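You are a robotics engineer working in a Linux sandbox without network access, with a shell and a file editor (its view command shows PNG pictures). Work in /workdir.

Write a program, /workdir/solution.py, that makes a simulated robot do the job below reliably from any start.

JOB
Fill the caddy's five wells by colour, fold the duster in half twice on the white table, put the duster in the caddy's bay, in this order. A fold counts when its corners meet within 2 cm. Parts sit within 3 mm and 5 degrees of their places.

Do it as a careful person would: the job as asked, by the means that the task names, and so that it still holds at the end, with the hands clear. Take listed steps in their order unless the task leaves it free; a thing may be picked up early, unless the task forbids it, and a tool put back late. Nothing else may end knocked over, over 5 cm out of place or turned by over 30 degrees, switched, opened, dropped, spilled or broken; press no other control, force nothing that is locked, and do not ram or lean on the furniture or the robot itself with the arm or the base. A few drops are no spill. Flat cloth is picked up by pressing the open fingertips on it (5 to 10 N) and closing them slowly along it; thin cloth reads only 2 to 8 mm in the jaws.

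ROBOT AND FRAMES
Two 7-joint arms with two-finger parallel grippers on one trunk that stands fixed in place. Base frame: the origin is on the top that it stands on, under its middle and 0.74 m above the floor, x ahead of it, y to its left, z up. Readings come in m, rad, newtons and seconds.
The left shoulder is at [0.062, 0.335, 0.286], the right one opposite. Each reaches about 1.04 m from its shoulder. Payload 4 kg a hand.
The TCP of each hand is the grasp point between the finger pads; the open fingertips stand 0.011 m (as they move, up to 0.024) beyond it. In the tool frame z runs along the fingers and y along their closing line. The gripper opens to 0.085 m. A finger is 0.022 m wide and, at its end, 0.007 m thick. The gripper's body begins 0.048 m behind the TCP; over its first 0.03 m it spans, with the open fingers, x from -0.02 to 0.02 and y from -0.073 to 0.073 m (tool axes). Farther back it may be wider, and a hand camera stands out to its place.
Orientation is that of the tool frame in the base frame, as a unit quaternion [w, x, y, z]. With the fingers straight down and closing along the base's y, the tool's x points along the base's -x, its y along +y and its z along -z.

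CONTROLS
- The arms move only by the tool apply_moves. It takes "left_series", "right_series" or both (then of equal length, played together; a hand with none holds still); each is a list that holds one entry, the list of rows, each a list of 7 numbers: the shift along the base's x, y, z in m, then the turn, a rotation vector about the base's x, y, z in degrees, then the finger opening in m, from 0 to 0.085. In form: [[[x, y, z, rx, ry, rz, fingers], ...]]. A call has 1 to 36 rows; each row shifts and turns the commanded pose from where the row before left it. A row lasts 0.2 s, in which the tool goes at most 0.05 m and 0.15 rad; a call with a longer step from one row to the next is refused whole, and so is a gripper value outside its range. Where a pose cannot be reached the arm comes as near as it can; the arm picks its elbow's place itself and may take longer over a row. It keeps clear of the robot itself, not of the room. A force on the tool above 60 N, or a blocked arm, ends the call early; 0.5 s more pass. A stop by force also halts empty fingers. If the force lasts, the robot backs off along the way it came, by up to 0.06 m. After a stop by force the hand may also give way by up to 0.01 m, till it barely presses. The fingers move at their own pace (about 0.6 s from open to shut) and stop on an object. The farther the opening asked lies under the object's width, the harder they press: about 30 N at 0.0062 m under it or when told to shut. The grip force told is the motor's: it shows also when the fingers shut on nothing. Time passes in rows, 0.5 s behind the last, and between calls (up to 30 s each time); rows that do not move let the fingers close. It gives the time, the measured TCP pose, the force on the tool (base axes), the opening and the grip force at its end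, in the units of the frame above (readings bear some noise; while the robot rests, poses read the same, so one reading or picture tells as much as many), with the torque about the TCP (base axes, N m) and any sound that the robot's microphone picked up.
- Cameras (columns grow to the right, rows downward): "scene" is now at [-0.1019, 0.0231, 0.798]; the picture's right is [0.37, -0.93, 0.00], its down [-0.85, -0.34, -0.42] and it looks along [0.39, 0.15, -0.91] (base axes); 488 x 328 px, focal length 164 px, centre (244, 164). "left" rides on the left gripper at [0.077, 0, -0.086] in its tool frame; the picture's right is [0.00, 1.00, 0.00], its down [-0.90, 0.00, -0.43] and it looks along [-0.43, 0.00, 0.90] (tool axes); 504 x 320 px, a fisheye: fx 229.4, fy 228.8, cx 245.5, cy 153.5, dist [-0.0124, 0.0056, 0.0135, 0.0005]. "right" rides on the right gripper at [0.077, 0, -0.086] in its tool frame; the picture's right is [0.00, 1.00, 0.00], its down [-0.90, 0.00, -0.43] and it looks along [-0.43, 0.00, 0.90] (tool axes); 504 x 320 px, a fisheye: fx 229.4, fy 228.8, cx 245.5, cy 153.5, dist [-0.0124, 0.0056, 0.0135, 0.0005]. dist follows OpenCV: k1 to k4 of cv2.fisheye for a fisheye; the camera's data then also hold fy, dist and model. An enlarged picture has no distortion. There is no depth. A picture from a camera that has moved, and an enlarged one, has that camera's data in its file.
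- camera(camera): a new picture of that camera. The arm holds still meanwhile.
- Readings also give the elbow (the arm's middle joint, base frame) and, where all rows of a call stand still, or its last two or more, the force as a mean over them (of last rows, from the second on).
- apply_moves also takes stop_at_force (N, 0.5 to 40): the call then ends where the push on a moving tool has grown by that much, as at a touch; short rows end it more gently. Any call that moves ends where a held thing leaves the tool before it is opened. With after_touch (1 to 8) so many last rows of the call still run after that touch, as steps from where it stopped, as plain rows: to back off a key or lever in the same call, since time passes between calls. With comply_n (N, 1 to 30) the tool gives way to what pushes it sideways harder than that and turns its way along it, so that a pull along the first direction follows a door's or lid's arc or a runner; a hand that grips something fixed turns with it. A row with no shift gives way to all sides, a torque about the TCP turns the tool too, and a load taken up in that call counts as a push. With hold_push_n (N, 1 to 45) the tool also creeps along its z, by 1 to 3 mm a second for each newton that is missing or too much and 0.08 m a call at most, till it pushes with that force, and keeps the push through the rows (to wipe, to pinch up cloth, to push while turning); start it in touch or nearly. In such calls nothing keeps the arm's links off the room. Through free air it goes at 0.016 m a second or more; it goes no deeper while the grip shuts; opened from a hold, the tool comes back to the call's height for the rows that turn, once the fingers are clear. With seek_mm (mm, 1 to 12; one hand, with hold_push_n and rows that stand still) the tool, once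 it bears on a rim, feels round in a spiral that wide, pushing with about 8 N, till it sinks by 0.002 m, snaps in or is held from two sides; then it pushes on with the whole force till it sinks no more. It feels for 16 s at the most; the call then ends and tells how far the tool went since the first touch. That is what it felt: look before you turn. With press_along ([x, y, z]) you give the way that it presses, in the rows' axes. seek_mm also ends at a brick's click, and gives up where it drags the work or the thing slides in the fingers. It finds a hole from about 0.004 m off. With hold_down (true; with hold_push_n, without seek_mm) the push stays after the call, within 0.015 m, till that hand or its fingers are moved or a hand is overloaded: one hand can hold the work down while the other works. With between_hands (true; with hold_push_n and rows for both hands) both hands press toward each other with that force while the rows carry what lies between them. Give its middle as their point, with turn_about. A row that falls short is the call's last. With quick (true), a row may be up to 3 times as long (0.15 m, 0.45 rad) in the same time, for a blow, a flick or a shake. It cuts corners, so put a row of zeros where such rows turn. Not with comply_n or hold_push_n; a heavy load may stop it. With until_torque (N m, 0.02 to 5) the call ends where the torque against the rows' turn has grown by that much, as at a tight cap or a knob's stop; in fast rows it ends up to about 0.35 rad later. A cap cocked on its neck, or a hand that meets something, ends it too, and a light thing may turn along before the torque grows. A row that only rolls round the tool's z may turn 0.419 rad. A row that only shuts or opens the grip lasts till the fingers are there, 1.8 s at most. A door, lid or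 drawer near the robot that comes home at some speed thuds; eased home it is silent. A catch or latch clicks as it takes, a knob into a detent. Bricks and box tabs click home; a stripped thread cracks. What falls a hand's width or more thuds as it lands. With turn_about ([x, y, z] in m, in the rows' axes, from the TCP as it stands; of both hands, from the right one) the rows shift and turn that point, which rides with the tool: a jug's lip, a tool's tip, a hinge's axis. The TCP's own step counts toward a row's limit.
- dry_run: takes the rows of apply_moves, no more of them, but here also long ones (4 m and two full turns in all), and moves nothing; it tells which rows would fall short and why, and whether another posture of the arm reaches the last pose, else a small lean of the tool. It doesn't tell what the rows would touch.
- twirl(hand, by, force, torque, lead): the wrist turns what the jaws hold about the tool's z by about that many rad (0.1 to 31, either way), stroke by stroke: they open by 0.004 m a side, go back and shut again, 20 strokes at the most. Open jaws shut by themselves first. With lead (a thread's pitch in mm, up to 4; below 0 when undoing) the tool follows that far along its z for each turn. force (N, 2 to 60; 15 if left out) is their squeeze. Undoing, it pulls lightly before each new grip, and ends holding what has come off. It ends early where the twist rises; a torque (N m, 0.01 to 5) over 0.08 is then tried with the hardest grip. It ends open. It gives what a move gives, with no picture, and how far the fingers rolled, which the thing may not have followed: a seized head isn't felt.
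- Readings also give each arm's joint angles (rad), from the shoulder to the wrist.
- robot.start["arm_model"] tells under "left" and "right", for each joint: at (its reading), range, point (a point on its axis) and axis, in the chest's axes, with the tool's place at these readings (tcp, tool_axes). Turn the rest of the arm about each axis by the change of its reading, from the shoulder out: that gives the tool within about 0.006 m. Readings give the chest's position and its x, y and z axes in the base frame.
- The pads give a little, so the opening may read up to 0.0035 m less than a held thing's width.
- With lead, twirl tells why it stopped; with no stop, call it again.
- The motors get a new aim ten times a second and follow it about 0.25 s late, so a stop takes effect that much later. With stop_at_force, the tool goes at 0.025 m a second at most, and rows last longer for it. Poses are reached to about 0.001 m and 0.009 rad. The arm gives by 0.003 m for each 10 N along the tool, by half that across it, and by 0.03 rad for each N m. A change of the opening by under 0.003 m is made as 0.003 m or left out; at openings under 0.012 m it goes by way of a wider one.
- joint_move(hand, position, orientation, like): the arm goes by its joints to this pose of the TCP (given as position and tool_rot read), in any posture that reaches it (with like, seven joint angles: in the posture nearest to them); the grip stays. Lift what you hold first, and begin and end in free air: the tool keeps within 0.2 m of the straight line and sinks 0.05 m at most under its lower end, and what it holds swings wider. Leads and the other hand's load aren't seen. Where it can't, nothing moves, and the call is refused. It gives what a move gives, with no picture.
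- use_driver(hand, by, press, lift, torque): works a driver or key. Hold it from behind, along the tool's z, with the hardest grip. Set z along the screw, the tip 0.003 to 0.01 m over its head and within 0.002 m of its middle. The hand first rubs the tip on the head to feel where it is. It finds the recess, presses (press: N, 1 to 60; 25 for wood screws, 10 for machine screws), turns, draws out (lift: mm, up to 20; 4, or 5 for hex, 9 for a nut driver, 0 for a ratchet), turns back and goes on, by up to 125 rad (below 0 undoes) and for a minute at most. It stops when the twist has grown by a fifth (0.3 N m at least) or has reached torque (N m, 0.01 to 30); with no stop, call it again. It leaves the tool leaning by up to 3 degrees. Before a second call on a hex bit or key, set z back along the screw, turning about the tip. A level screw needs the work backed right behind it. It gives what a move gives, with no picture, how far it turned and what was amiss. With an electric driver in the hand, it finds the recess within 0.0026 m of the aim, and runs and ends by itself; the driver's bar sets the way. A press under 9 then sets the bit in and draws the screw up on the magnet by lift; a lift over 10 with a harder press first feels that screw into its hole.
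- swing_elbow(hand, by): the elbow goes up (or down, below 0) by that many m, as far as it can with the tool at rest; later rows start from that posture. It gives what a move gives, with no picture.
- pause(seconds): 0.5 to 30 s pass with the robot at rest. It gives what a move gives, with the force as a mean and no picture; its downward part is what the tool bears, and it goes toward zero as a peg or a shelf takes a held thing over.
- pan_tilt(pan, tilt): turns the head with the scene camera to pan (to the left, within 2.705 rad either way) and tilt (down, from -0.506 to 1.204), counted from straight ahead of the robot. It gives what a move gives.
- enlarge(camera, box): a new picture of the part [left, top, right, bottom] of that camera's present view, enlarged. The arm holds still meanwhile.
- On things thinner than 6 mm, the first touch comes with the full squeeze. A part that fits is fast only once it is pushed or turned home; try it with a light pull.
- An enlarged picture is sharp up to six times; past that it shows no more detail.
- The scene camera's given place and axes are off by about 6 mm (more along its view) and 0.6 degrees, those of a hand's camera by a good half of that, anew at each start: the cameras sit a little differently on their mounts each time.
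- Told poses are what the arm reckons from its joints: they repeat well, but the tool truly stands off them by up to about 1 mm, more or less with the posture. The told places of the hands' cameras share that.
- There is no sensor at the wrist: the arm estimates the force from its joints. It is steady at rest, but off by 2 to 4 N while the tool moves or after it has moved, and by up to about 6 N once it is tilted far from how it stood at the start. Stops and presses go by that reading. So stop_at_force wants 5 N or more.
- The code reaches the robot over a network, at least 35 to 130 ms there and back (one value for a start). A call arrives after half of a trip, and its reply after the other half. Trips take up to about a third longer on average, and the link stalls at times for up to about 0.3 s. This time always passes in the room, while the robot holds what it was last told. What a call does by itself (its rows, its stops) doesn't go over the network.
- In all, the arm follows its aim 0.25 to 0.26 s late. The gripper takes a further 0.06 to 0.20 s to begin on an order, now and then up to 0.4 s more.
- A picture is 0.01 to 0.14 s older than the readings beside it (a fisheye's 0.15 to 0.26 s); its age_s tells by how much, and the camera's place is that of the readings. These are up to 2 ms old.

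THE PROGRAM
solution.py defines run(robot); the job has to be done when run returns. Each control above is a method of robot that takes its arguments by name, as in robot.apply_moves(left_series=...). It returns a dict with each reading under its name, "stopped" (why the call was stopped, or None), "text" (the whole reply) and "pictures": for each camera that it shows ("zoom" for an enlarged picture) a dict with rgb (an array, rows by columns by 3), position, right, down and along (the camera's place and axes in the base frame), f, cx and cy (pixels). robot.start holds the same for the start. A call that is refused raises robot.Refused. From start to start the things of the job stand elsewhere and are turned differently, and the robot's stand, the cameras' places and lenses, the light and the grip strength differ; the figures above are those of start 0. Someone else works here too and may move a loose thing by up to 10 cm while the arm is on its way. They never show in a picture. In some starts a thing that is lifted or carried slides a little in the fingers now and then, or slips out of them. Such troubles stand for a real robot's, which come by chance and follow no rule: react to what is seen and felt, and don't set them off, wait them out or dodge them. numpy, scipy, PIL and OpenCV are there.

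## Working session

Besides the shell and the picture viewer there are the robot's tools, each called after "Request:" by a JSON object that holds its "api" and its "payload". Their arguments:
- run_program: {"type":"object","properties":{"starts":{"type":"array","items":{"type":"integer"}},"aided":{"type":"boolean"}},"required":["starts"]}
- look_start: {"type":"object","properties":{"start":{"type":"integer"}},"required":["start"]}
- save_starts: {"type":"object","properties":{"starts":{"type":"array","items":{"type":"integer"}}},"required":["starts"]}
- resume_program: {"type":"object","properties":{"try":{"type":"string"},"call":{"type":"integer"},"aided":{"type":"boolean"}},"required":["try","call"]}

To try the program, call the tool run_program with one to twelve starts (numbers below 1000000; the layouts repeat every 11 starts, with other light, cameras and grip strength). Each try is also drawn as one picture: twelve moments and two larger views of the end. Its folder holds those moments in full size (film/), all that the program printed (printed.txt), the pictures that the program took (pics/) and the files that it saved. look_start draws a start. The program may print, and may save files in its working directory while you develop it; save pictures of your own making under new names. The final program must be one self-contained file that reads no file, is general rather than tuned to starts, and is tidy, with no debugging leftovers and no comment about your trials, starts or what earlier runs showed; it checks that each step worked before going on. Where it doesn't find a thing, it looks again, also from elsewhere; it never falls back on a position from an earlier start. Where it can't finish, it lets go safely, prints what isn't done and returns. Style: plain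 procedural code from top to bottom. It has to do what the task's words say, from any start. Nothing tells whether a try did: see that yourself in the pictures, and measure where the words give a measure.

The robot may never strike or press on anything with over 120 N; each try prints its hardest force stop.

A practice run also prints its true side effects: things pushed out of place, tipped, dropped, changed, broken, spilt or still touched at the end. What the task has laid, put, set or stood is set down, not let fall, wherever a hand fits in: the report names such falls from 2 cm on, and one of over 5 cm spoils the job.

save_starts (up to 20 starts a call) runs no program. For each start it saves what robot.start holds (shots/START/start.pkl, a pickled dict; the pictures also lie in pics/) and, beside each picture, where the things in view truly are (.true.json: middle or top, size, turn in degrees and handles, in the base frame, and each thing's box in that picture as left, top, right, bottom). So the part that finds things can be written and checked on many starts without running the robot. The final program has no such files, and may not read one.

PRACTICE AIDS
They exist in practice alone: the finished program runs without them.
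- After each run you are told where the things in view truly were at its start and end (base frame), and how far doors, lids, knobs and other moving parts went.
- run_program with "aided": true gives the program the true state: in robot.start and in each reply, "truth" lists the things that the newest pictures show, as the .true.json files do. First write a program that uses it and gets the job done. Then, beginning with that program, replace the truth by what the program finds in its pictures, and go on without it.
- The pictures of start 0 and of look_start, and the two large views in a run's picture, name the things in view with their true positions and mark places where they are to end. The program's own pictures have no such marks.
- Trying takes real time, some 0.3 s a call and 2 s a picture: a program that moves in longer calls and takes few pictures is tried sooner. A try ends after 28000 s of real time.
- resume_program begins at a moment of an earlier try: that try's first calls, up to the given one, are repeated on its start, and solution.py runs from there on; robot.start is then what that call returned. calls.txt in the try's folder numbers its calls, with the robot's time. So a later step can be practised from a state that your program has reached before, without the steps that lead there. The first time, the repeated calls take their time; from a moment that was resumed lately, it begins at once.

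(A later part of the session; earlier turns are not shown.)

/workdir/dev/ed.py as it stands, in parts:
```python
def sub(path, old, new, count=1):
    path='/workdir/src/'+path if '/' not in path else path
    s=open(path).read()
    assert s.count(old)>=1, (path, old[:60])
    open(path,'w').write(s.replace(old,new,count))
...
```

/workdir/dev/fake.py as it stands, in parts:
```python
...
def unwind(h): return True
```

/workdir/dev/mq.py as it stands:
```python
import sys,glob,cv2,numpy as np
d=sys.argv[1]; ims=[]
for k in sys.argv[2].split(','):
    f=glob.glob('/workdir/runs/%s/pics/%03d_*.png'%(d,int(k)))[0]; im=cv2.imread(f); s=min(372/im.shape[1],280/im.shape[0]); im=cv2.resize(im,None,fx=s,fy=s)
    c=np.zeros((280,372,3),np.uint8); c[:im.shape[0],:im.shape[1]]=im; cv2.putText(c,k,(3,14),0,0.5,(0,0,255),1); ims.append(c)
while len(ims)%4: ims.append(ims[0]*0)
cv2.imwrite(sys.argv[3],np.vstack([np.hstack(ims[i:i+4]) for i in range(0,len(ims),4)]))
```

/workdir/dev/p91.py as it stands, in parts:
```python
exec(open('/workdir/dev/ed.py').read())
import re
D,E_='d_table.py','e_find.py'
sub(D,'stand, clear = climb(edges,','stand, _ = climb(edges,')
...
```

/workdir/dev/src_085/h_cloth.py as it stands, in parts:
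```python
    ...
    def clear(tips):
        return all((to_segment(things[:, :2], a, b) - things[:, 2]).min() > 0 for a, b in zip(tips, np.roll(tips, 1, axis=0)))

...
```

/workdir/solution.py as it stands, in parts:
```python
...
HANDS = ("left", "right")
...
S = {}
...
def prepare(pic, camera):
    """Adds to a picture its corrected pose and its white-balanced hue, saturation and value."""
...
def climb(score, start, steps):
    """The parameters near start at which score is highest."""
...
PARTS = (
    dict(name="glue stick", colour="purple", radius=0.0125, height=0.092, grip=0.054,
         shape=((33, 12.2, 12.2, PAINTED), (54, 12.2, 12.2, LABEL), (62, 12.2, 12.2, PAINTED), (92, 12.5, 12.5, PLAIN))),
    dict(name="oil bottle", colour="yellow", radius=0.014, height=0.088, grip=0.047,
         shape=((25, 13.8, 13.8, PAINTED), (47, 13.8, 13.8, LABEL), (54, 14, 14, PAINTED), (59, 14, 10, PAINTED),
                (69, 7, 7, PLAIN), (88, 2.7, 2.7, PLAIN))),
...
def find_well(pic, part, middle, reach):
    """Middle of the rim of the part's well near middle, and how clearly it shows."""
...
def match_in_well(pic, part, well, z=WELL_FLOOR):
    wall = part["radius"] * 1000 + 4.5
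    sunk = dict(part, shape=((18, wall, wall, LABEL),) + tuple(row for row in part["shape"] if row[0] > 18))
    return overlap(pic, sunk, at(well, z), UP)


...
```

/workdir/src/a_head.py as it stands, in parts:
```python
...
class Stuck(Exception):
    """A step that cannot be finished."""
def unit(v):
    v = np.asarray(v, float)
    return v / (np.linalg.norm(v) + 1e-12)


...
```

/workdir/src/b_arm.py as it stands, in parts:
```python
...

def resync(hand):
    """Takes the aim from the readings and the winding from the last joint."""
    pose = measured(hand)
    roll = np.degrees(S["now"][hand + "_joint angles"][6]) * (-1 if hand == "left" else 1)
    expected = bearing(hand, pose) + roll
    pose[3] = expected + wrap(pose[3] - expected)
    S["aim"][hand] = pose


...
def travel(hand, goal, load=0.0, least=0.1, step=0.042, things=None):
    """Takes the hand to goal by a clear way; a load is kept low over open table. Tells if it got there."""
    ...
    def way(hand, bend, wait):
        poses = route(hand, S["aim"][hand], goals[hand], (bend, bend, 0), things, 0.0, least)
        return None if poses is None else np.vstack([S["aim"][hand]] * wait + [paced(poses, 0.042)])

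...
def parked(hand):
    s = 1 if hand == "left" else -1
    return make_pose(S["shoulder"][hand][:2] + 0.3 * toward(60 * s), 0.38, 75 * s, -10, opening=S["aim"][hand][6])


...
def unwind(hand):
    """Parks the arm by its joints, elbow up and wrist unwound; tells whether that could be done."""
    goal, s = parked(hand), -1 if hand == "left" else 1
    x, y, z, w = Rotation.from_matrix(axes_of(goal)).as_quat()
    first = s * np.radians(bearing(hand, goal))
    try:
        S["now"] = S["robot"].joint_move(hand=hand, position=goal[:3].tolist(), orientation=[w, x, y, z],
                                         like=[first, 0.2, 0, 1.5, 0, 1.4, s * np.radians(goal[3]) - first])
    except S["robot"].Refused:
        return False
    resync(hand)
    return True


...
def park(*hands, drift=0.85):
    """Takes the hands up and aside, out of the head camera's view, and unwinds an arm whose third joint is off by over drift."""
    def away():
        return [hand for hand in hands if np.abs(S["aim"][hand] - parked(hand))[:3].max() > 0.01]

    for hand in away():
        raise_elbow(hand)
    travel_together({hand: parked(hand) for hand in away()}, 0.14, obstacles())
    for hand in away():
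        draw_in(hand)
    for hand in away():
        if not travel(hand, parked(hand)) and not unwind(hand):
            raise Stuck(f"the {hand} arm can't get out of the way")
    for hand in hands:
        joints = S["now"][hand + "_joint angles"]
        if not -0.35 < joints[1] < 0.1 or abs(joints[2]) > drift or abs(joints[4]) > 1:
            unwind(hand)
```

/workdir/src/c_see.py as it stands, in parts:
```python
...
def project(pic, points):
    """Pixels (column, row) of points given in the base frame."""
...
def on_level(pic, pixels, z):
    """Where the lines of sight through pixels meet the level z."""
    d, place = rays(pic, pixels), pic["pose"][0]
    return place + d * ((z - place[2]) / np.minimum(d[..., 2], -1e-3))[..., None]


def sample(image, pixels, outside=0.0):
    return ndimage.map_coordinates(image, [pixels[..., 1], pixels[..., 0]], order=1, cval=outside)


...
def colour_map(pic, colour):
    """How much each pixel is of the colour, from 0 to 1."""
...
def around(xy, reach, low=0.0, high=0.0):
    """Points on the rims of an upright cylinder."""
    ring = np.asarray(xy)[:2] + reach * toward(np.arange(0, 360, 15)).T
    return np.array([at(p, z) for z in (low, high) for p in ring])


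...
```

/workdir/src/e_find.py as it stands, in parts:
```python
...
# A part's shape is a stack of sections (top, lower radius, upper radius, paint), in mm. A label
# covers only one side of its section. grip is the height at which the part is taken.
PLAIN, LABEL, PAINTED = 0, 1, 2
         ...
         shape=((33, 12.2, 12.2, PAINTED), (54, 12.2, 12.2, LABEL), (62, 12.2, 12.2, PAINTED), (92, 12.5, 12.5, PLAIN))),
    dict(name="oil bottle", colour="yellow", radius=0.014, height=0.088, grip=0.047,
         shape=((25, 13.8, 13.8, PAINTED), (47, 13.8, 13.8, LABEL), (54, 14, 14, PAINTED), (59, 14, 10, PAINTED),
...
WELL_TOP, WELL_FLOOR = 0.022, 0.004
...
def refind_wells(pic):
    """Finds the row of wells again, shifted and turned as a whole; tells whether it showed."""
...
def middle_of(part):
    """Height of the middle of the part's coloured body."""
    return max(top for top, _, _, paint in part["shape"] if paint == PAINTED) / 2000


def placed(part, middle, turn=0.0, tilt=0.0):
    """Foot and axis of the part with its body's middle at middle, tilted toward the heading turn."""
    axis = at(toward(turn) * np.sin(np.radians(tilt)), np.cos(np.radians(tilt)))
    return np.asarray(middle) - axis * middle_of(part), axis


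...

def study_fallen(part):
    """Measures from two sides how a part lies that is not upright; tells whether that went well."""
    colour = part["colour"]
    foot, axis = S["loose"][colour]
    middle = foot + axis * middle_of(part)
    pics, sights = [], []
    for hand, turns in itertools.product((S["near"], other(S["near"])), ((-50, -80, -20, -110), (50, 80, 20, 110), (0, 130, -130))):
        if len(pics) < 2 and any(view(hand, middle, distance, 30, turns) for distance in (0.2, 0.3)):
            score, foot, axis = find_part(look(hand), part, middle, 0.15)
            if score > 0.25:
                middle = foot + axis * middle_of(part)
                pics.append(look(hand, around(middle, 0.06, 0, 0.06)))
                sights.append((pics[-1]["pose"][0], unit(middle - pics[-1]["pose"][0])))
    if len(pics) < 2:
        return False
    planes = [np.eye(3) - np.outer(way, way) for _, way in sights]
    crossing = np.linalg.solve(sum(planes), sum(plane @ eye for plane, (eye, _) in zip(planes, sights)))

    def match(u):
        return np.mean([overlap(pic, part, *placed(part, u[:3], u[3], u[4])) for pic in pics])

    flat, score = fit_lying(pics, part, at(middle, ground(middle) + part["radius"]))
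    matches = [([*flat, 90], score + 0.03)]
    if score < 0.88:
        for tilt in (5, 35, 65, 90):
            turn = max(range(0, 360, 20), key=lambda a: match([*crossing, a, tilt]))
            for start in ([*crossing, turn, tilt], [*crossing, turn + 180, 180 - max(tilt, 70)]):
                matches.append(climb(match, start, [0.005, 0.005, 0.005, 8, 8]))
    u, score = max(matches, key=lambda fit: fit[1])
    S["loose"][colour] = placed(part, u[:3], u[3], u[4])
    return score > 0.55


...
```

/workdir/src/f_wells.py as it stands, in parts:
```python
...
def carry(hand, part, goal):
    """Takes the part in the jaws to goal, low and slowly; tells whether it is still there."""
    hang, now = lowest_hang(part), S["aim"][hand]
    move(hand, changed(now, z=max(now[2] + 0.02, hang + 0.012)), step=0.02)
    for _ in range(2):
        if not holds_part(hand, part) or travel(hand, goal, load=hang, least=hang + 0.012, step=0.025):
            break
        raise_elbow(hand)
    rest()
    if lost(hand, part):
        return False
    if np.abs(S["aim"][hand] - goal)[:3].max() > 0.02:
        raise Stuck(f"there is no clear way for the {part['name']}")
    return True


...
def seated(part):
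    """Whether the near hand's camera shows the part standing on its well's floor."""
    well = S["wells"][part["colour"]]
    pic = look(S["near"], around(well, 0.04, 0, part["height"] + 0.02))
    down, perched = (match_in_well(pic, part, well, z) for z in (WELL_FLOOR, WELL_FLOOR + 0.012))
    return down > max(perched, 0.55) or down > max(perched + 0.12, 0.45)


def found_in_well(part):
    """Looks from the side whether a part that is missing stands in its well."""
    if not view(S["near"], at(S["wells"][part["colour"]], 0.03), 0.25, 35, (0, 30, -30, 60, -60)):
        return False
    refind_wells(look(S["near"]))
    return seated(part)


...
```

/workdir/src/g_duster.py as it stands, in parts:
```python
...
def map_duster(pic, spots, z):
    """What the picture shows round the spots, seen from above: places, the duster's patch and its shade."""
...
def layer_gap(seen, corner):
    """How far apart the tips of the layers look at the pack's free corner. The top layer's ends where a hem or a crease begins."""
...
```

View /workdir/pics/m.png

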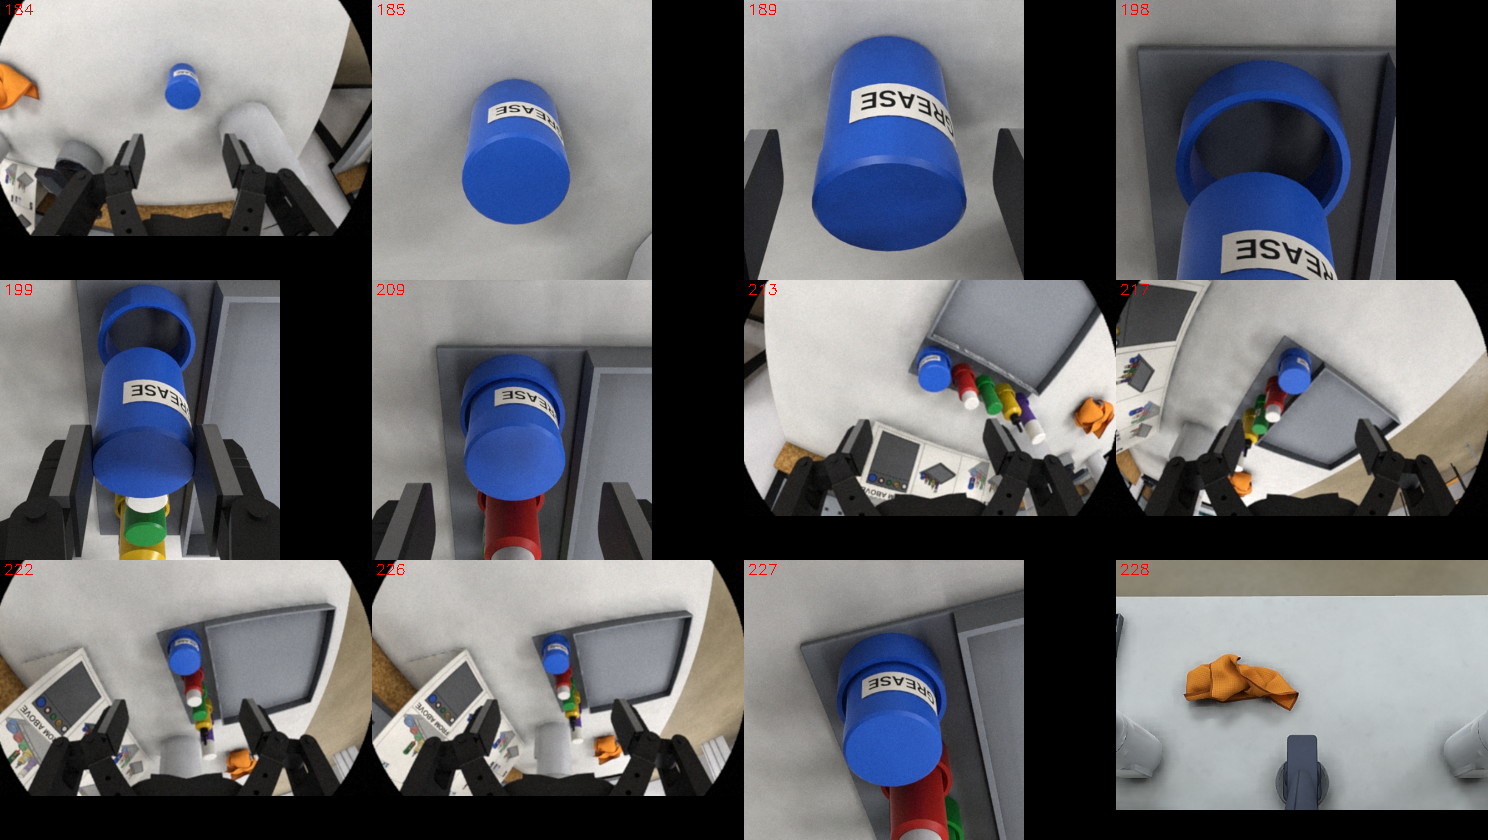

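```bash
cd /workdir; cat > dev/s1.py <<'E'
import json,glob,sys,re
exec(open('/workdir/solution.py').read())
np.set_printoptions(precision=4,suppress=True,linewidth=200)
S.update(mount={c:np.zeros(6) for c in HANDS+('scene',)},white={},filled=set())
def load(d,k,cam='left'):
    f=glob.glob('/workdir/runs/%s/pics/%03d_*.png'%(d,k))[0]; p=json.load(open(f[:-3]+'json')); p['rgb']=cv2.imread(f)[:,:,::-1]; p['position']=np.array(p['position']); return prepare(p,cam)
part=PARTS[4]
for d,first,ks,well in (('089_start110',14,(209,227),(0.137,0.609)),):
    S['white'].clear(); load(d,first)
    for k in ks:
        pic=load(d,k); print(k,pic['pose'][0])
        for z in (0.0,0.004,0.008,0.012,0.016):
            xy,sc=climb(lambda u: match_in_well(pic,part,u,z),well,[0.002,0.002]); print('  ',z,xy,round(sc,3))
    pic=load(d,198); print('well',find_well(pic,part,np.array(well),0.012))
    for k in (209,227):
        pic=load(d,k)
        for dy in (-0.008,-0.006,-0.004,-0.002,0,0.002,0.004):
            w=find_well(load(d,198),part,np.array(well),0.012)[0]+[0,dy]
            print(k,dy,[round(match_in_well(pic,part,w,z),3) for z in (0.004,0.016)])
E
timeout 100 python3 dev/s1.py; grep -h "seated" runs/08[3-8]*/log.txt | awk '{print $4, $5}' | python3 -c "
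import sys,numpy as np
a=np.array([l.split() for l in sys.stdin],float); d=a[:,0]-a[:,1]; print(len(a),np.percentile(d,[0,1,2,5,10,50]).round(3)); print(a[np.argsort(d)[:14]].tolist())"; grep -h -A3 "\] push" runs/08[3-8]*/log.txt | cut -c1-150 | head -40; sed -n 165,180p runs/089_start110/calls.txt | tr '\n' ' '; python3 dev/mq.py 089_start115 321,325,326,330,331,343,344,355,367,375,376,377 pics/m.png; awk '$2>325 && $2<420' runs/089_start115/calls.txt | awk '{printf "%s:%s:%s ",$1,int($2),substr($4,1,3)}'
```

```text
209 [0.1347 0.7058 0.1722]
   0.0 [0.1388 0.607 ] 0.894
   0.004 [0.139  0.6101] 0.894
   0.008 [0.1386 0.614 ] 0.864
   0.012 [0.1387 0.6187] 0.841
   0.016 [0.1386 0.6227] 0.831
227 [0.1747 0.7562 0.2342]
   0.0 [0.1387 0.6066] 0.9
   0.004 [0.1397 0.6099] 0.901
   0.008 [0.1404 0.6137] 0.88
   0.012 [0.1411 0.6172] 0.854
   0.016 [0.1422 0.6215] 0.834
well (array([0.137 , 0.6133]), np.float32(0.38477182))
209 -0.008 [np.float32(0.737), np.float32(0.486)]
209 -0.006 [np.float32(0.797), np.float32(0.538)]
209 -0.004 [np.float32(0.832), np.float32(0.593)]
209 -0.002 [np.float32(0.833), np.float32(0.652)]
209 0 [np.float32(0.798), np.float32(0.714)]
209 0.002 [np.float32(0.767), np.float32(0.756)]
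209 0.004 [np.float32(0.742), np.float32(0.77)]
227 -0.008 [np.float32(0.748), np.float32(0.489)]
227 -0.006 [np.float32(0.788), np.float32(0.528)]
227 -0.004 [np.float32(0.801), np.float32(0.57)]
227 -0.002 [np.float32(0.781), np.float32(0.615)]
227 0 [np.float32(0.736), np.float32(0.658)]
227 0.002 [np.float32(0.693), np.float32(0.689)]
227 0.004 [np.float32(0.658), np.float32(0.702)]
243 [0.09  0.141 0.156 0.204 0.238 0.361]
[[0.7962, 0.7059], [0.8031, 0.6938], [0.8427, 0.7023], [0.7681, 0.6256], [0.8573, 0.7129], [0.877, 0.7182], [0.8694, 0.6812], [0.8259, 0.6353], [0.8805, 0.6815], [0.8582, 0.6589], [0.7649, 0.5652], [0.4796, 0.2764], [0.7095, 0.5055], [0.881, 0.6764]]
[176 237s] push {} [ 0.0004 -0.      0.0167] 958]
left joints allow a turn about the tool's z of: [5.411, -4.538]
chest position: [-0.0, 0.0001, 0.2859]
chest axes: [[1.0, 0.0, 0.0], [0.0, 1.0, 0.0], [0.0, 0.0, 1.0]]
--
[177 255s] push {'seek_mm': 4} [ 0.0012 -0.0003  0.0033]  left tool went since the first touch: [0.0004, -0.0004, 0.0]
chest position: [-0.0, 0.0001, 0.2859]
chest axes: [[1.0, 0.0, 0.0], [0.0, 1.0, 0.0001], [0.0, -0.0001, 1.0]]
head pan, tilt: [0.0, 1.201]
--
[416 567s] push {} [-0.0001  0.0001  0.0301] ft joints allow a turn about the tool's z of: [4.712, -4.189]
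chest position: [-0.0, 0.0001, 0.2859]
chest axes: [[1.0, 0.0, 0.0], [0.0, 1.0, 0.0002], [0.0, -0.0002, 1.0]]
head pan, tilt: [0.0, 1.201]
[417 584s] push {'seek_mm': 4} [-0.0002 -0.001   0.0287]  tool went since the first touch: [-0.0001, -0.0016, -0.0011]
chest position: [-0.0, 0.0001, 0.2859]
chest axes: [[1.0, 0.0, 0.0], [0.0, 1.0, 0.0001], [0.0, -0.0001, 1.0]]
head pan, tilt: [0.0, 1.201]
--
[75 96s] push {} [0.0001 0.0003 0.0222] eft joints allow a turn about the tool's z of: [5.411, -4.538]
chest position: [-0.0, 0.0, 0.2857]
chest axes: [[1.0, 0.0, 0.0], [0.0, 1.0, 0.0001], [0.0, -0.0001, 1.0]]
head pan, tilt: [0.002, 1.201]
--
[76 102s] push {'seek_mm': 4} [ 0.0004 -0.0031  0.0044] 0.0, 0.0], [0.0, 1.0, 0.0], [0.0, 0.0, 1.0]]
head pan, tilt: [0.002, 1.201]
stopped in row 3 (left hand): it sank and bears again, or is held from two sides; the commanded pose is now the measured one
[80 105s] seated 0.5261 0.3049
--
[79 101s] push {} [0.0008 0.0004 0.0208] nts allow a turn about the tool's z of: [5.411, -4.538]
chest position: [0.0001, -0.0001, 0.2856]
chest axes: [[1.0, 0.0, 0.0], [0.0, 1.0, 0.0001], [0.0, -0.0001, 1.0]]
head pan, tilt: [-0.002, 1.201]
--
[80 106s] push {'seek_mm': 4} [ 0.0015 -0.0048  0.0038] .0, 0.0], [0.0, 1.0, 0.0], [0.0, 0.0, 1.0]]
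head pan, tilt: [-0.002, 1.201]
stopped in row 3 (left hand): it sank and bears again, or is held from two sides; the commanded pose is now the measured one
[84 110s] seated 0.5705 0.3217
--
[104 136s] push {} [-0.0007 -0.0002  0.0195] eft joints allow a turn about the tool's z of: [5.236, -4.538]
165 221.9 s pause 166 222.9 s apply_moves 167 223.6 s dry_run 168 228.6 s apply_moves 169 233.8 s apply_moves 170 234.9 s pause 171 235.1 s enlarge 172 235.3 s enlarge 173 236.4 s apply_moves 174 237.9 s apply_moves 175 239.2 s apply_moves 176 250.5 s apply_moves 177 251.8 s apply_moves 178 252.6 s apply_moves 179 253.7 s pause 180 253.9 s enlarge 255:325:pau 256:326:enl 257:327:app 258:329:app 259:330:app 260:331:app 261:331:dry 262:332:app 263:333:pau 264:334:cam 265:334:enl 266:335:app 267:338:app 268:339:pau 269:339:enl 270:341:app 271:342:pau 272:343:app 273:344:dry 274:348:app 275:349:pau 276:349:enl 277:349:enl 278:350:app 279:351:dry 280:352:app 281:354:pau 282:355:app 283:357:pau 284:357:cam 285:358:dry 286:360:app 287:361:pau 288:361:cam 289:362:enl 290:362:dry 291:364:app 292:365:pau 293:365:cam 294:366:enl 295:367:dry 296:369:app 297:370:app 298:371:app 299:374:app 300:376:pau 301:377:app 302:377:dry 303:380:app 304:382:pau 305:382:cam 306:382:enl 307:382:dry 308:385:app 309:386:pau 310:386:cam 311:386:enl 312:387:dry 313:388:app 314:389:pau 315:389:cam 316:389:enl 317:390:app 318:395:app 319:396:pau 320:397:app 321:398:pau 322:399:app 323:400:dry 324:406:app 325:412:app 326:413:pau 327:413:enl 328:415:app 329:416:app 330:417:app 331:418:app 332:418:dry 
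```

View /workdir/pics/m.png

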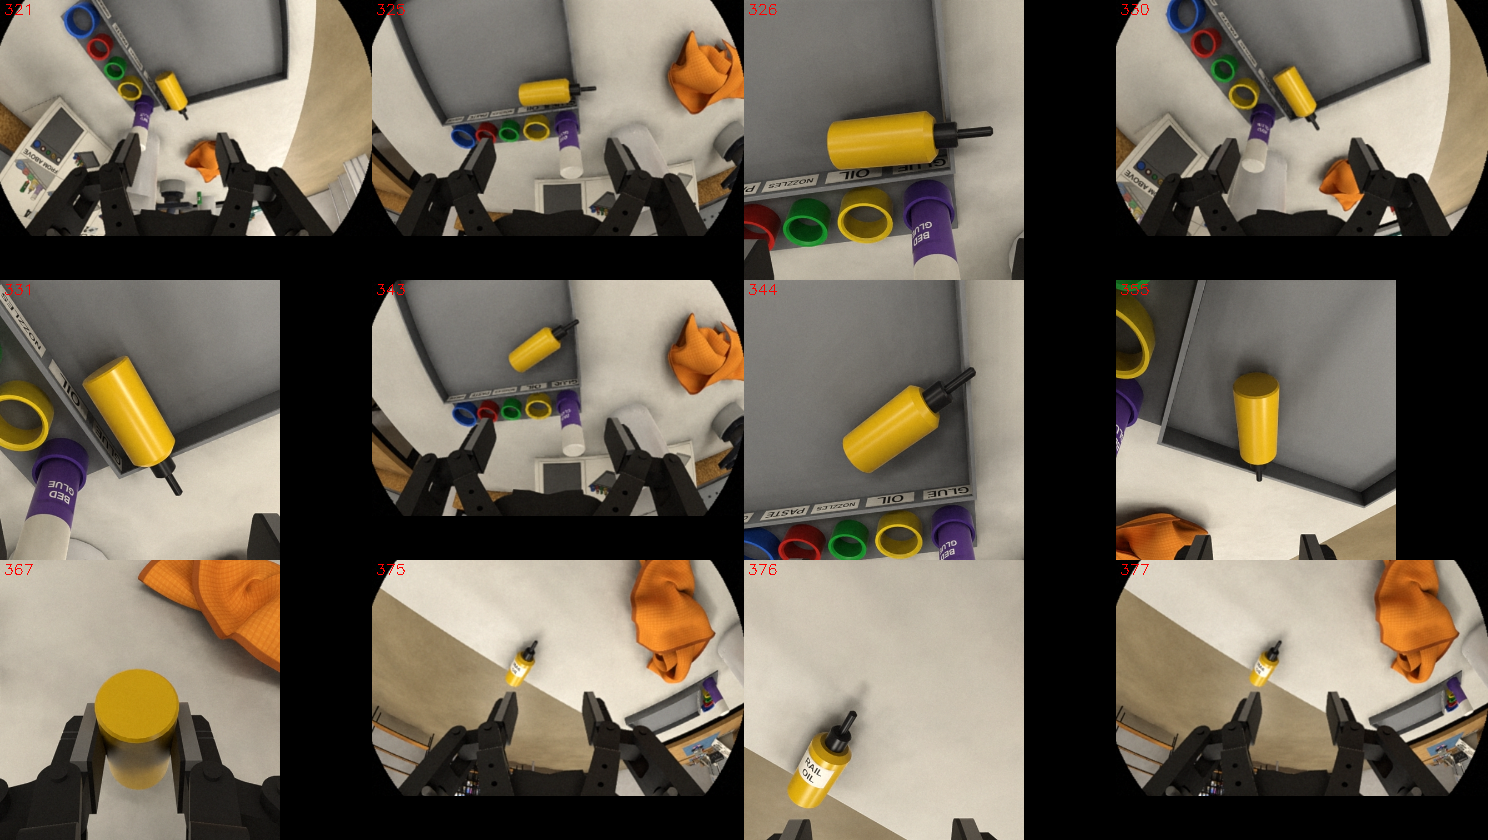

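```bash
cd /workdir; cat > dev/p92.py <<'E'
exec(open('/workdir/dev/ed.py').read())
E_='e_find.py'
sub(B,'''    for hand in away():
        if not travel(hand, parked(hand)) and not unwind(hand):
            raise Stuck(f"the {hand} arm can't get out of the way")
''','''    for _ in range(2):
        for hand in away():
            if not travel(hand, parked(hand)):
                unwind(hand)
    if away():
        raise Stuck(f"the {away()[0]} arm can't get out of the way")
''')
sub(B,'''elbow up and wrist unwound; tells whether that could be done."""''','''elbow up and wrist unwound, if the robot finds a way."""''')
sub(B,'''        return False
    resync(hand)
    return True
''','''        return
    resync(hand)
''')
sub(F,'''def found_in_well(part):
    """Looks from the side whether a part that is missing stands in its well."""''','''def seated_nearby(part):
    """Whether the part stands on its well's floor a little off the well's noted place, which is then corrected."""
    well = S["wells"][part["colour"]]
    pic = look(S["near"], around(well, 0.045, 0, part["height"] + 0.02))
    (place, down), (_, perched) = (climb(lambda xy: match_in_well(pic, part, xy, z), well, [0.002, 0.002])
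                                   for z in (WELL_FLOOR, WELL_FLOOR + 0.012))
    found = down > max(perched, 0.7) and np.linalg.norm(place - well) < 0.012
    if found:
        S["wells"][part["colour"]] = place
    return found


def found_in_well(part):
    """Looks from the side whether a part that is missing stands in its well."""''')
sub(F,'''    refind_wells(look(S["near"]))
    return seated(part)''','''    refind_wells(look(S["near"]))
    return seated(part) or seated_nearby(part)''')
sub(E_,'''is the height at which the part is taken.''','''is the height at which the part is taken, black that of a black cap.''')
sub(E_,'''height=0.088, grip=0.047,''','''height=0.088, grip=0.047, black=0.065,''')
sub(E_,'''def study_fallen(part):''','''def cap_first(pics, part, foot, axis):
    """The lying part's foot and axis, turned end for end if its black cap shows at the other end."""
    ways = [(foot, axis), (foot + 2 * middle_of(part) * axis, -axis)]
    if "black" not in part:
        return ways[0]
    heights = part["black"] + np.linspace(-0.003, 0.003, 5)[:, None]
    values = [np.median([sample(pic["hsv"][..., 2], project(pic, start + heights * way), 1.0) for pic in pics]) for start, way in ways]
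    return ways[int(values[1] < 0.3 and values[1] < 0.5 * values[0])]


def study_fallen(part):''')
sub(E_,'''    S["loose"][colour] = placed(part, u[:3], u[3], u[4])
    return score > 0.55''','''    S["loose"][colour] = cap_first(pics, part, *placed(part, u[:3], u[3], u[4]))
    return score > 0.55''')
E
python3 dev/p92.py; cat src/*.py > dev/cand.py; grep -n "unwind(" dev/cand.py
cat > dev/s2.py <<'E'
import json,glob,sys,re
exec(open('/workdir/dev/cand.py').read())
np.set_printoptions(precision=4,suppress=True,linewidth=200)
S.update(mount={c:np.zeros(6) for c in HANDS+('scene',)},white={},filled=set(),near='left',loose={}); S['ruled out']=[]
def load(d,k,cam='left'):
    f=glob.glob('/workdir/runs/%s/pics/%03d_*.png'%(d,k))[0]; p=json.load(open(f[:-3]+'json')); p['rgb']=cv2.imread(f)[:,:,::-1]; p['position']=np.array(p['position']); return prepare(p,cam)
d='089_start110'; load(d,14)
for k in (209,227):
    for w in ((0.137,0.617),(0.139,0.62)):
        S['wells']={'blue':np.array(w)}; look=lambda *a: load(d,k); print(k,w,seated(PARTS[4]),seated_nearby(PARTS[4]),S['wells'])
d='089_start115'; S['white'].clear(); load(d,14)
S['wells']={p['colour']:np.array([0.135,y]) for p,y in zip(PARTS,(0.434,0.477,0.519,0.559,0.605))}
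for part in PARTS[1:]:
    look=lambda *a: load(d,325); print('empty',part['colour'],seated_nearby(part))
view=lambda *a: True
for ks in ((132,133,137,138),(239,240,245,246),(325,326,330,331),(343,344,348,349)):
    q=iter(ks); look=lambda *a: load(d,next(q)); p=load(d,ks[1]); m=colour_map(p,'yellow')>0.5
    mid=on_level(p,np.argwhere(m).mean(0)[::-1],0.015); S['loose']['yellow']=placed(PARTS[1],mid,0,90)
    _cf=cap_first
    def cap_first(pics,part,foot,axis):
        h=part['black']+np.linspace(-.003,.003,5)[:,None]
        print('  fit',foot,axis,[np.median([sample(pic["hsv"][..., 2], project(pic, s + h * w), 1.0) for pic in pics]).round(2) for s,w in [(foot, axis), (foot + 2 * middle_of(part) * axis, -axis)]]); return _cf(pics,part,foot,axis)
    try: print(ks,study_fallen(PARTS[1]),S['loose']['yellow'])
    except StopIteration: print(ks,'n/a')
    cap_first=_cf
E
timeout 100 python3 dev/s2.py
cat > dev/s3.py <<'E'
import json,glob,sys,re
exec(open('/workdir/dev/cand.py').read())
S.update(mount={c:np.zeros(6) for c in HANDS+('scene',)},white={},filled={'yellow'},edge=0.6,wall=True)
def load(f):
    p=json.load(open(f[:-3]+'json')); p['rgb']=cv2.imread(f)[:,:,::-1]; p['position']=np.array(p['position']); return prepare(p,'left')
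for n,tip,true in ((111,(.406,.592),10),(112,(.156,-.64),14),(113,(.357,.589),18),(114,(.404,.646),12),(116,(.349,.608),10),(117,(.348,.603),18.5),(119,(.388,.689),17.5),(120,(.152,-.658),12),(121,(.358,.598),21.6)):
    fs=sorted(glob.glob('/workdir/runs/089_start%d/pics/*.png'%n),key=lambda f:int(f.split('/')[-1].split('_')[0])); S['white'].clear()
    load([f for f in fs if 'left' in f or 'right' in f][-1]); p=load(fs[-1]); tip=np.array(tip); inward=unit([-1,-np.sign(tip[1])])
    seen=map_duster(p,around(tip+0.025*inward,0.02)[:,:2],0.012); print(n,true,round(layer_gap(seen,{'tip':tip,'inward':inward})*1000,1),[f.split('/')[-1][:-4] for f in fs[-7:]])
E
timeout 100 python3 dev/s3.py
```

```text
445:def unwind(hand):
480:                unwind(hand)
486:            unwind(hand)
2881:            unwind(hand)
209 (0.137, 0.617) False True {'blue': array([0.1391, 0.6102])}
209 (0.139, 0.62) False True {'blue': array([0.139 , 0.6098])}
227 (0.137, 0.617) False True {'blue': array([0.1397, 0.6099])}
227 (0.139, 0.62) False True {'blue': array([0.1397, 0.6099])}
empty yellow False
empty green False
empty red False
empty blue False
  fit [0.3007 0.3407 0.0193] [ 0.5    -0.8503 -0.1644] [np.float32(0.13), np.float32(0.63)]
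(132, 133, 137, 138) True (array([0.3007, 0.3407, 0.0193]), array([ 0.5   , -0.8503, -0.1644]))
  fit [0.3135 0.3617 0.014 ] [ 0.9767 -0.2145  0.    ] [np.float32(0.12), np.float32(0.71)]
(239, 240, 245, 246) True (array([0.3135, 0.3617, 0.014 ]), array([ 0.9767, -0.2145,  0.    ]))
  fit [0.1929 0.4261 0.018 ] [0.0088 1.     0.    ] [np.float32(0.34), np.float32(0.57)]
(325, 326, 330, 331) True (array([0.1929, 0.4261, 0.018 ]), array([0.0088, 1.    , 0.    ]))
  fit [0.2106 0.4914 0.018 ] [ 0.4736 -0.8808  0.    ] [np.float32(0.25), np.float32(0.31)]
(343, 344, 348, 349) True (array([0.2106, 0.4914, 0.018 ]), array([ 0.4736, -0.8808,  0.    ]))
111 10 14.9 ['678_zoom', '683_zoom', '687_zoom', '692_left', '699_left', '700_zoom', '704_zoom']
112 14 20.3 ['873_zoom', '878_zoom', '882_zoom', '889_right', '895_right', '896_zoom', '900_zoom']
113 18 18.7 ['436_zoom', '441_zoom', '445_zoom', '450_left', '457_left', '458_zoom', '462_zoom']
114 12 12.6 ['408_zoom', '413_zoom', '417_zoom', '424_left', '430_left', '431_zoom', '435_zoom']
116 10 13.1 ['1198_zoom', '1203_zoom', '1207_zoom', '1212_left', '1218_left', '1219_zoom', '1223_zoom']
117 18.5 17.7 ['764_zoom', '769_zoom', '773_zoom', '778_left', '784_left', '785_zoom', '790_zoom']
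119 17.5 18.5 ['1331_zoom', '1336_zoom', '1340_zoom', '1346_left', '1353_left', '1354_zoom', '1358_zoom']
120 12 15.5 ['1402_zoom', '1407_zoom', '1411_zoom', '1417_right', '1423_right', '1424_zoom', '1428_zoom']
121 21.6 19.6 ['432_zoom', '438_zoom', '442_zoom', '447_left', '454_left', '455_zoom', '459_zoom']
```

```bash
cd /workdir; ls src dev | head -100; grep -n "cap_first\|black" src/*.py; grep -n "PATIENCE" src/*.py; grep -n "0.017 if stroked" src/*.py; cat dev/ed.py
```

```text
dev:
P.json
b1.py
base.py
bottles.pkl
c0.py
c1.py
c2.py
c3.py
c4.py
c5.py
c6.py
cand.py
cu.py
cz.pk
cz.py
e1.py
e2.py
e3.py
e4.py
e_wells_old.txt
ed.py
f1.py
f2.py
f3.py
f4.py
fake.py
final_089.py
hook.py
j3.py
j4.py
j5.py
kin.py
l1.py
l2.py
l3.py
l4.py
l5.py
l6.py
lib.py
lint.py
log.sh
mont.py
moves.py
mp.py
mq.py
new_runs.py
p1.py
p2.py
p3.py
p4.py
p89.py
p90.py
p91.py
p92.py
param.txt
po.py
q1.py
q2.py
q3.py
q4.py
q5.py
q6.py
q7.py
q8.py
r86.py
rb.sh
resume.py
s1.py
s2.py
s3.py
sc.py
seq.py
seq2.py
src_065
src_067
src_072
src_074
src_078
src_081
src_083
src_084
src_085
src_085pre
src_088
src_089_traced
st.py
states.txt
strip.py
t1.py
t5.py
t6.py
tc.py
tm.py
tp.py
tr.py
tv.py
tw.py
v1.py
v2.py
src/e_find.py:4:# covers only one side of its section. grip is the height at which the part is taken, black that of a black cap.
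src/e_find.py:9:    dict(name="oil bottle", colour="yellow", radius=0.014, height=0.088, grip=0.047, black=0.065,
src/e_find.py:238:def cap_first(pics, part, foot, axis):
src/e_find.py:239:    """The lying part's foot and axis, turned end for end if its black cap shows at the other end."""
src/e_find.py:241:    if "black" not in part:
src/e_find.py:243:    heights = part["black"] + np.linspace(-0.003, 0.003, 5)[:, None]
src/e_find.py:277:    S["loose"][colour] = cap_first(pics, part, *placed(part, u[:3], u[3], u[4]))
src/i_fold.py:493:PATIENCE = 5400  # the time in seconds after which the duster is not spread anew
src/i_fold.py:498:    if S["now"]["time_s"] > PATIENCE and not folds:
src/i_fold.py:582:    if S["now"]["time_s"] > PATIENCE - 400:
src/i_fold.py:484:        if gap < (0.017 if stroked else 0.02):
def sub(path, old, new, count=1):
    path='/workdir/src/'+path if '/' not in path else path
    s=open(path).read()
    assert s.count(old)>=1, (path, old[:60])
    open(path,'w').write(s.replace(old,new,count))
def between(path, a, b, new):
    path='/workdir/src/'+path if '/' not in path else path
    s=open(path).read(); i=s.index(a); j=s.index(b,i) if b else len(s)
    open(path,'w').write(s[:i]+new+s[j:])
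B,G,H,I,F,Z='b_arm.py','g_duster.py','h_cloth.py','i_fold.py','f_wells.py','z_run.py'
```

```bash
cd /workdir; cat src/*.py > dev/cand.py; diff dev/final_089.py dev/cand.py; cmp solution.py dev/final_089.py && echo same
```

```text
446c446
<     """Parks the arm by its joints, elbow up and wrist unwound; tells whether that could be done."""
---
>     """Parks the arm by its joints, elbow up and wrist unwound, if the robot finds a way."""
454c454
<         return False
---
>         return
456d455
<     return True
478,480c477,482
<     for hand in away():
<         if not travel(hand, parked(hand)) and not unwind(hand):
<             raise Stuck(f"the {hand} arm can't get out of the way")
---
>     for _ in range(2):
>         for hand in away():
>             if not travel(hand, parked(hand)):
>                 unwind(hand)
>     if away():
>         raise Stuck(f"the {away()[0]} arm can't get out of the way")
796c798
< # covers only one side of its section. grip is the height at which the part is taken.
---
> # covers only one side of its section. grip is the height at which the part is taken, black that of a black cap.
801c803
<     dict(name="oil bottle", colour="yellow", radius=0.014, height=0.088, grip=0.047,
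---
>     dict(name="oil bottle", colour="yellow", radius=0.014, height=0.088, grip=0.047, black=0.065,
1029a1032,1041
> def cap_first(pics, part, foot, axis):
>     """The lying part's foot and axis, turned end for end if its black cap shows at the other end."""
>     ways = [(foot, axis), (foot + 2 * middle_of(part) * axis, -axis)]
>     if "black" not in part:
>         return ways[0]
>     heights = part["black"] + np.linspace(-0.003, 0.003, 5)[:, None]
>     values = [np.median([sample(pic["hsv"][..., 2], project(pic, start + heights * way), 1.0) for pic in pics]) for start, way in ways]
>     return ways[int(values[1] < 0.3 and values[1] < 0.5 * values[0])]
> 
> 
1059c1071
<     S["loose"][colour] = placed(part, u[:3], u[3], u[4])
---
>     S["loose"][colour] = cap_first(pics, part, *placed(part, u[:3], u[3], u[4]))
1389a1402,1413
> def seated_nearby(part):
>     """Whether the part stands on its well's floor a little off the well's noted place, which is then corrected."""
>     well = S["wells"][part["colour"]]
>     pic = look(S["near"], around(well, 0.045, 0, part["height"] + 0.02))
>     (place, down), (_, perched) = (climb(lambda xy: match_in_well(pic, part, xy, z), well, [0.002, 0.002])
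>                                    for z in (WELL_FLOOR, WELL_FLOOR + 0.012))
>     found = down > max(perched, 0.7) and np.linalg.norm(place - well) < 0.012
>     if found:
>         S["wells"][part["colour"]] = place
>     return found
> 
> 
1395c1419
<     return seated(part)
---
>     return seated(part) or seated_nearby(part)
same
```

```bash
cd /workdir; sed -n 1,14p src/e_find.py; sed -n 232,282p src/e_find.py; sed -n 462,500p src/i_fold.py; sed -n 575,600p src/i_fold.py; cat src/z_run.py; ls -d */089_start110 2>/dev/null; ls
```

```text
# ---------------------------------------------------------------- finding the parts and their wells

# A part's shape is a stack of sections (top, lower radius, upper radius, paint), in mm. A label
# covers only one side of its section. grip is the height at which the part is taken, black that of a black cap.
PLAIN, LABEL, PAINTED = 0, 1, 2
PARTS = (
    dict(name="glue stick", colour="purple", radius=0.0125, height=0.092, grip=0.054,
         shape=((33, 12.2, 12.2, PAINTED), (54, 12.2, 12.2, LABEL), (62, 12.2, 12.2, PAINTED), (92, 12.5, 12.5, PLAIN))),
    dict(name="oil bottle", colour="yellow", radius=0.014, height=0.088, grip=0.047, black=0.065,
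         shape=((25, 13.8, 13.8, PAINTED), (47, 13.8, 13.8, LABEL), (54, 14, 14, PAINTED), (59, 14, 10, PAINTED),
                (69, 7, 7, PLAIN), (88, 2.7, 2.7, PLAIN))),
    dict(name="nozzle tube", colour="green", radius=0.011, height=0.062, grip=0.049,
         shape=((27, 10.4, 10.4, PAINTED), (44, 10.4, 10.4, LABEL), (47, 10.4, 10.4, PAINTED), (61.5, 11, 11, PAINTED))),
    dict(name="paste bottle", colour="red", radius=0.012, height=0.070, grip=0.047,
                    break
        park(hand)
        if found():
            return


def cap_first(pics, part, foot, axis):
    """The lying part's foot and axis, turned end for end if its black cap shows at the other end."""
    ways = [(foot, axis), (foot + 2 * middle_of(part) * axis, -axis)]
    if "black" not in part:
        return ways[0]
    heights = part["black"] + np.linspace(-0.003, 0.003, 5)[:, None]
    values = [np.median([sample(pic["hsv"][..., 2], project(pic, start + heights * way), 1.0) for pic in pics]) for start, way in ways]
    return ways[int(values[1] < 0.3 and values[1] < 0.5 * values[0])]


def study_fallen(part):
    """Measures from two sides how a part lies that is not upright; tells whether that went well."""
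    colour = part["colour"]
    foot, axis = S["loose"][colour]
    middle = foot + axis * middle_of(part)
    pics, sights = [], []
    for hand, turns in itertools.product((S["near"], other(S["near"])), ((-50, -80, -20, -110), (50, 80, 20, 110), (0, 130, -130))):
        if len(pics) < 2 and any(view(hand, middle, distance, 30, turns) for distance in (0.2, 0.3)):
            score, foot, axis = find_part(look(hand), part, middle, 0.15)
            if score > 0.25:
                middle = foot + axis * middle_of(part)
                pics.append(look(hand, around(middle, 0.06, 0, 0.06)))
                sights.append((pics[-1]["pose"][0], unit(middle - pics[-1]["pose"][0])))
    if len(pics) < 2:
        return False
    planes = [np.eye(3) - np.outer(way, way) for _, way in sights]
    crossing = np.linalg.solve(sum(planes), sum(plane @ eye for plane, (eye, _) in zip(planes, sights)))

    def match(u):
        return np.mean([overlap(pic, part, *placed(part, u[:3], u[3], u[4])) for pic in pics])

    flat, score = fit_lying(pics, part, at(middle, ground(middle) + part["radius"]))
    matches = [([*flat, 90], score + 0.03)]
    if score < 0.88:
        for tilt in (5, 35, 65, 90):
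            turn = max(range(0, 360, 20), key=lambda a: match([*crossing, a, tilt]))
            for start in ([*crossing, turn, tilt], [*crossing, turn + 180, 180 - max(tilt, 70)]):
                matches.append(climb(match, start, [0.005, 0.005, 0.005, 8, 8]))
    u, score = max(matches, key=lambda fit: fit[1])
    S["loose"][colour] = cap_first(pics, part, *placed(part, u[:3], u[3], u[4]))
    return score > 0.55


def calibrate_on_parts():
    """Corrects the other two cameras by the standing parts, as the near hand's camera measures them; gives the head's sightings."""


def see_in_bay():
    """Maps the duster in the bay with the near hand's camera."""
    hand = S["near"]
    if not any(view(hand, at(bay_frame()[0], 0), away, 10, (0, 30, -30, 60, -60)) for away in (0.33, 0.42)):
        raise Stuck("the duster can't be checked in the bay")
    follow_caddy(look(hand))
    middle = bay_frame()[0]
    return map_duster(look(hand, around(middle, 0.17)), around(middle, 0.14)[:, :2], 0.012)


def lies_in_bay(way):
    """Whether the duster lies neatly folded within the bay's walls, its free corners together toward way, if need be after a stroke."""
    for stroked in (False, True):
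        seen = see_in_bay()
        (middle, axes), corners = bay_frame(), neat(seen, way, 2) if seen["patch"].any() else None
        inside = np.all(np.abs((seen["places"][seen["patch"]] - middle) @ axes.T) < BAY / 2 + 0.005, axis=1)
        if corners is None or inside.mean() < 0.98 or flapped(seen):
            break
        corner = corner_of(corners, np.argmax(corners @ way))
        gap = corner_gap(seen, corner)
        if gap < (0.017 if stroked else 0.02):
            return True
        if stroked or gap > 0.04 or not press_down(corner):
            break
    return False


# ---------------------------------------------------------------- the duster from the heap to the bay

PATIENCE = 5400  # the time in seconds after which the duster is not spread anew


def next_look(folds):
    """Clears the hands away and maps the duster, which has been folded that many times."""
    if S["now"]["time_s"] > PATIENCE and not folds:
        raise Stuck("it did not come to lie neatly")
    put_down()

    taken = take_at_brink(seen, pack, 2, plan_carry, slide_pack)
    way = carry_to_bay(*taken) if taken else None
    if way is None:
        return False
    if lies_in_bay(way):
        return True
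    if S["now"]["time_s"] > PATIENCE - 400:
        raise Stuck("it lies there, but not neatly")
    seen = see_in_bay()
    if seen["patch"].any():
        spread(seen)
    return False


def fold_duster():
    S.update({"heap": np.zeros((0, 4)), "tried": [], "shares": [], "laid by": []})
    while not fold_and_stow():
        pass
    put_down()


# ---------------------------------------------------------------- the job

def begin(robot):
    start = robot.start
    S.clear()
    S.update(robot=robot, now=start, aim={}, shoulder={}, lens={}, white={}, wells={}, loose={}, filled=set(),
             mount={camera: np.zeros(6) for camera in HANDS + ("scene",)},
             tall=np.zeros((0, 4)), heap=np.zeros((0, 4)), wall=True, edge=0.58)
    S["ruled out"] = []
    for hand in HANDS:
        joints = np.array(start["arm_model"][hand]["point"]) + start["chest position"]
        S["shoulder"][hand] = at(joints[0], joints[1, 2])
        S["aim"][hand] = make_pose((0, 0), 0, 0)
        resync(hand)
        S["lens"][hand] = prepare(start["pictures"][hand], hand)
        S["lens"][hand].update(tcp=np.array(start[hand + "_position"]), tool=measured_axes(hand))
    S["white"].clear()


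def look_round():
    """Parks the arms and finds the table, the caddy and the parts."""
    for hand in HANDS:
        draw_in(hand)
        if abs(S["now"][hand + "_joint angles"][2]) > 0.5:
            unwind(hand)
        park(hand)
    S["now"] = S["robot"].pan_tilt(pan=0.0, tilt=1.2)
    S["lens"]["scene"] = look("scene")
    table = look("scene", [[x, y, 0] for x in (-0.2, 0.8) for y in (-0.75, 0.75)])
    survey_table(table)
    locate_caddy()
    calibrate_on_wells()
    survey(PARTS)
    find_open_edges(table, calibrate_on_parts())


def let_go_safely():
    """Sets down what the hands still hold and draws them in."""
    rest()
    for hand in HANDS:
        if holding(hand):
            move(hand, changed(S["aim"][hand], z=0.025), step=0.005, stop_at_force=8)
            let_go(hand, opening=width(hand) + 0.014)
        draw_in(hand)


def run(robot):
    begin(robot)
    try:
        look_round()
        fill_wells()
        park(S["near"])
        fold_duster()
    except (Stuck, robot.Refused) as trouble:
        steps = [f"the {part['colour']} well is not filled" for part in PARTS if part["colour"] not in S["filled"]]
        print(f"Not done: {', '.join(steps + ['the duster is not folded in the bay'])}. Why: {trouble}")
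        let_go_safely()
runs/089_start110
__pycache__
build.sh
dev
pics
runs
shots
solution.py
src
start0
```

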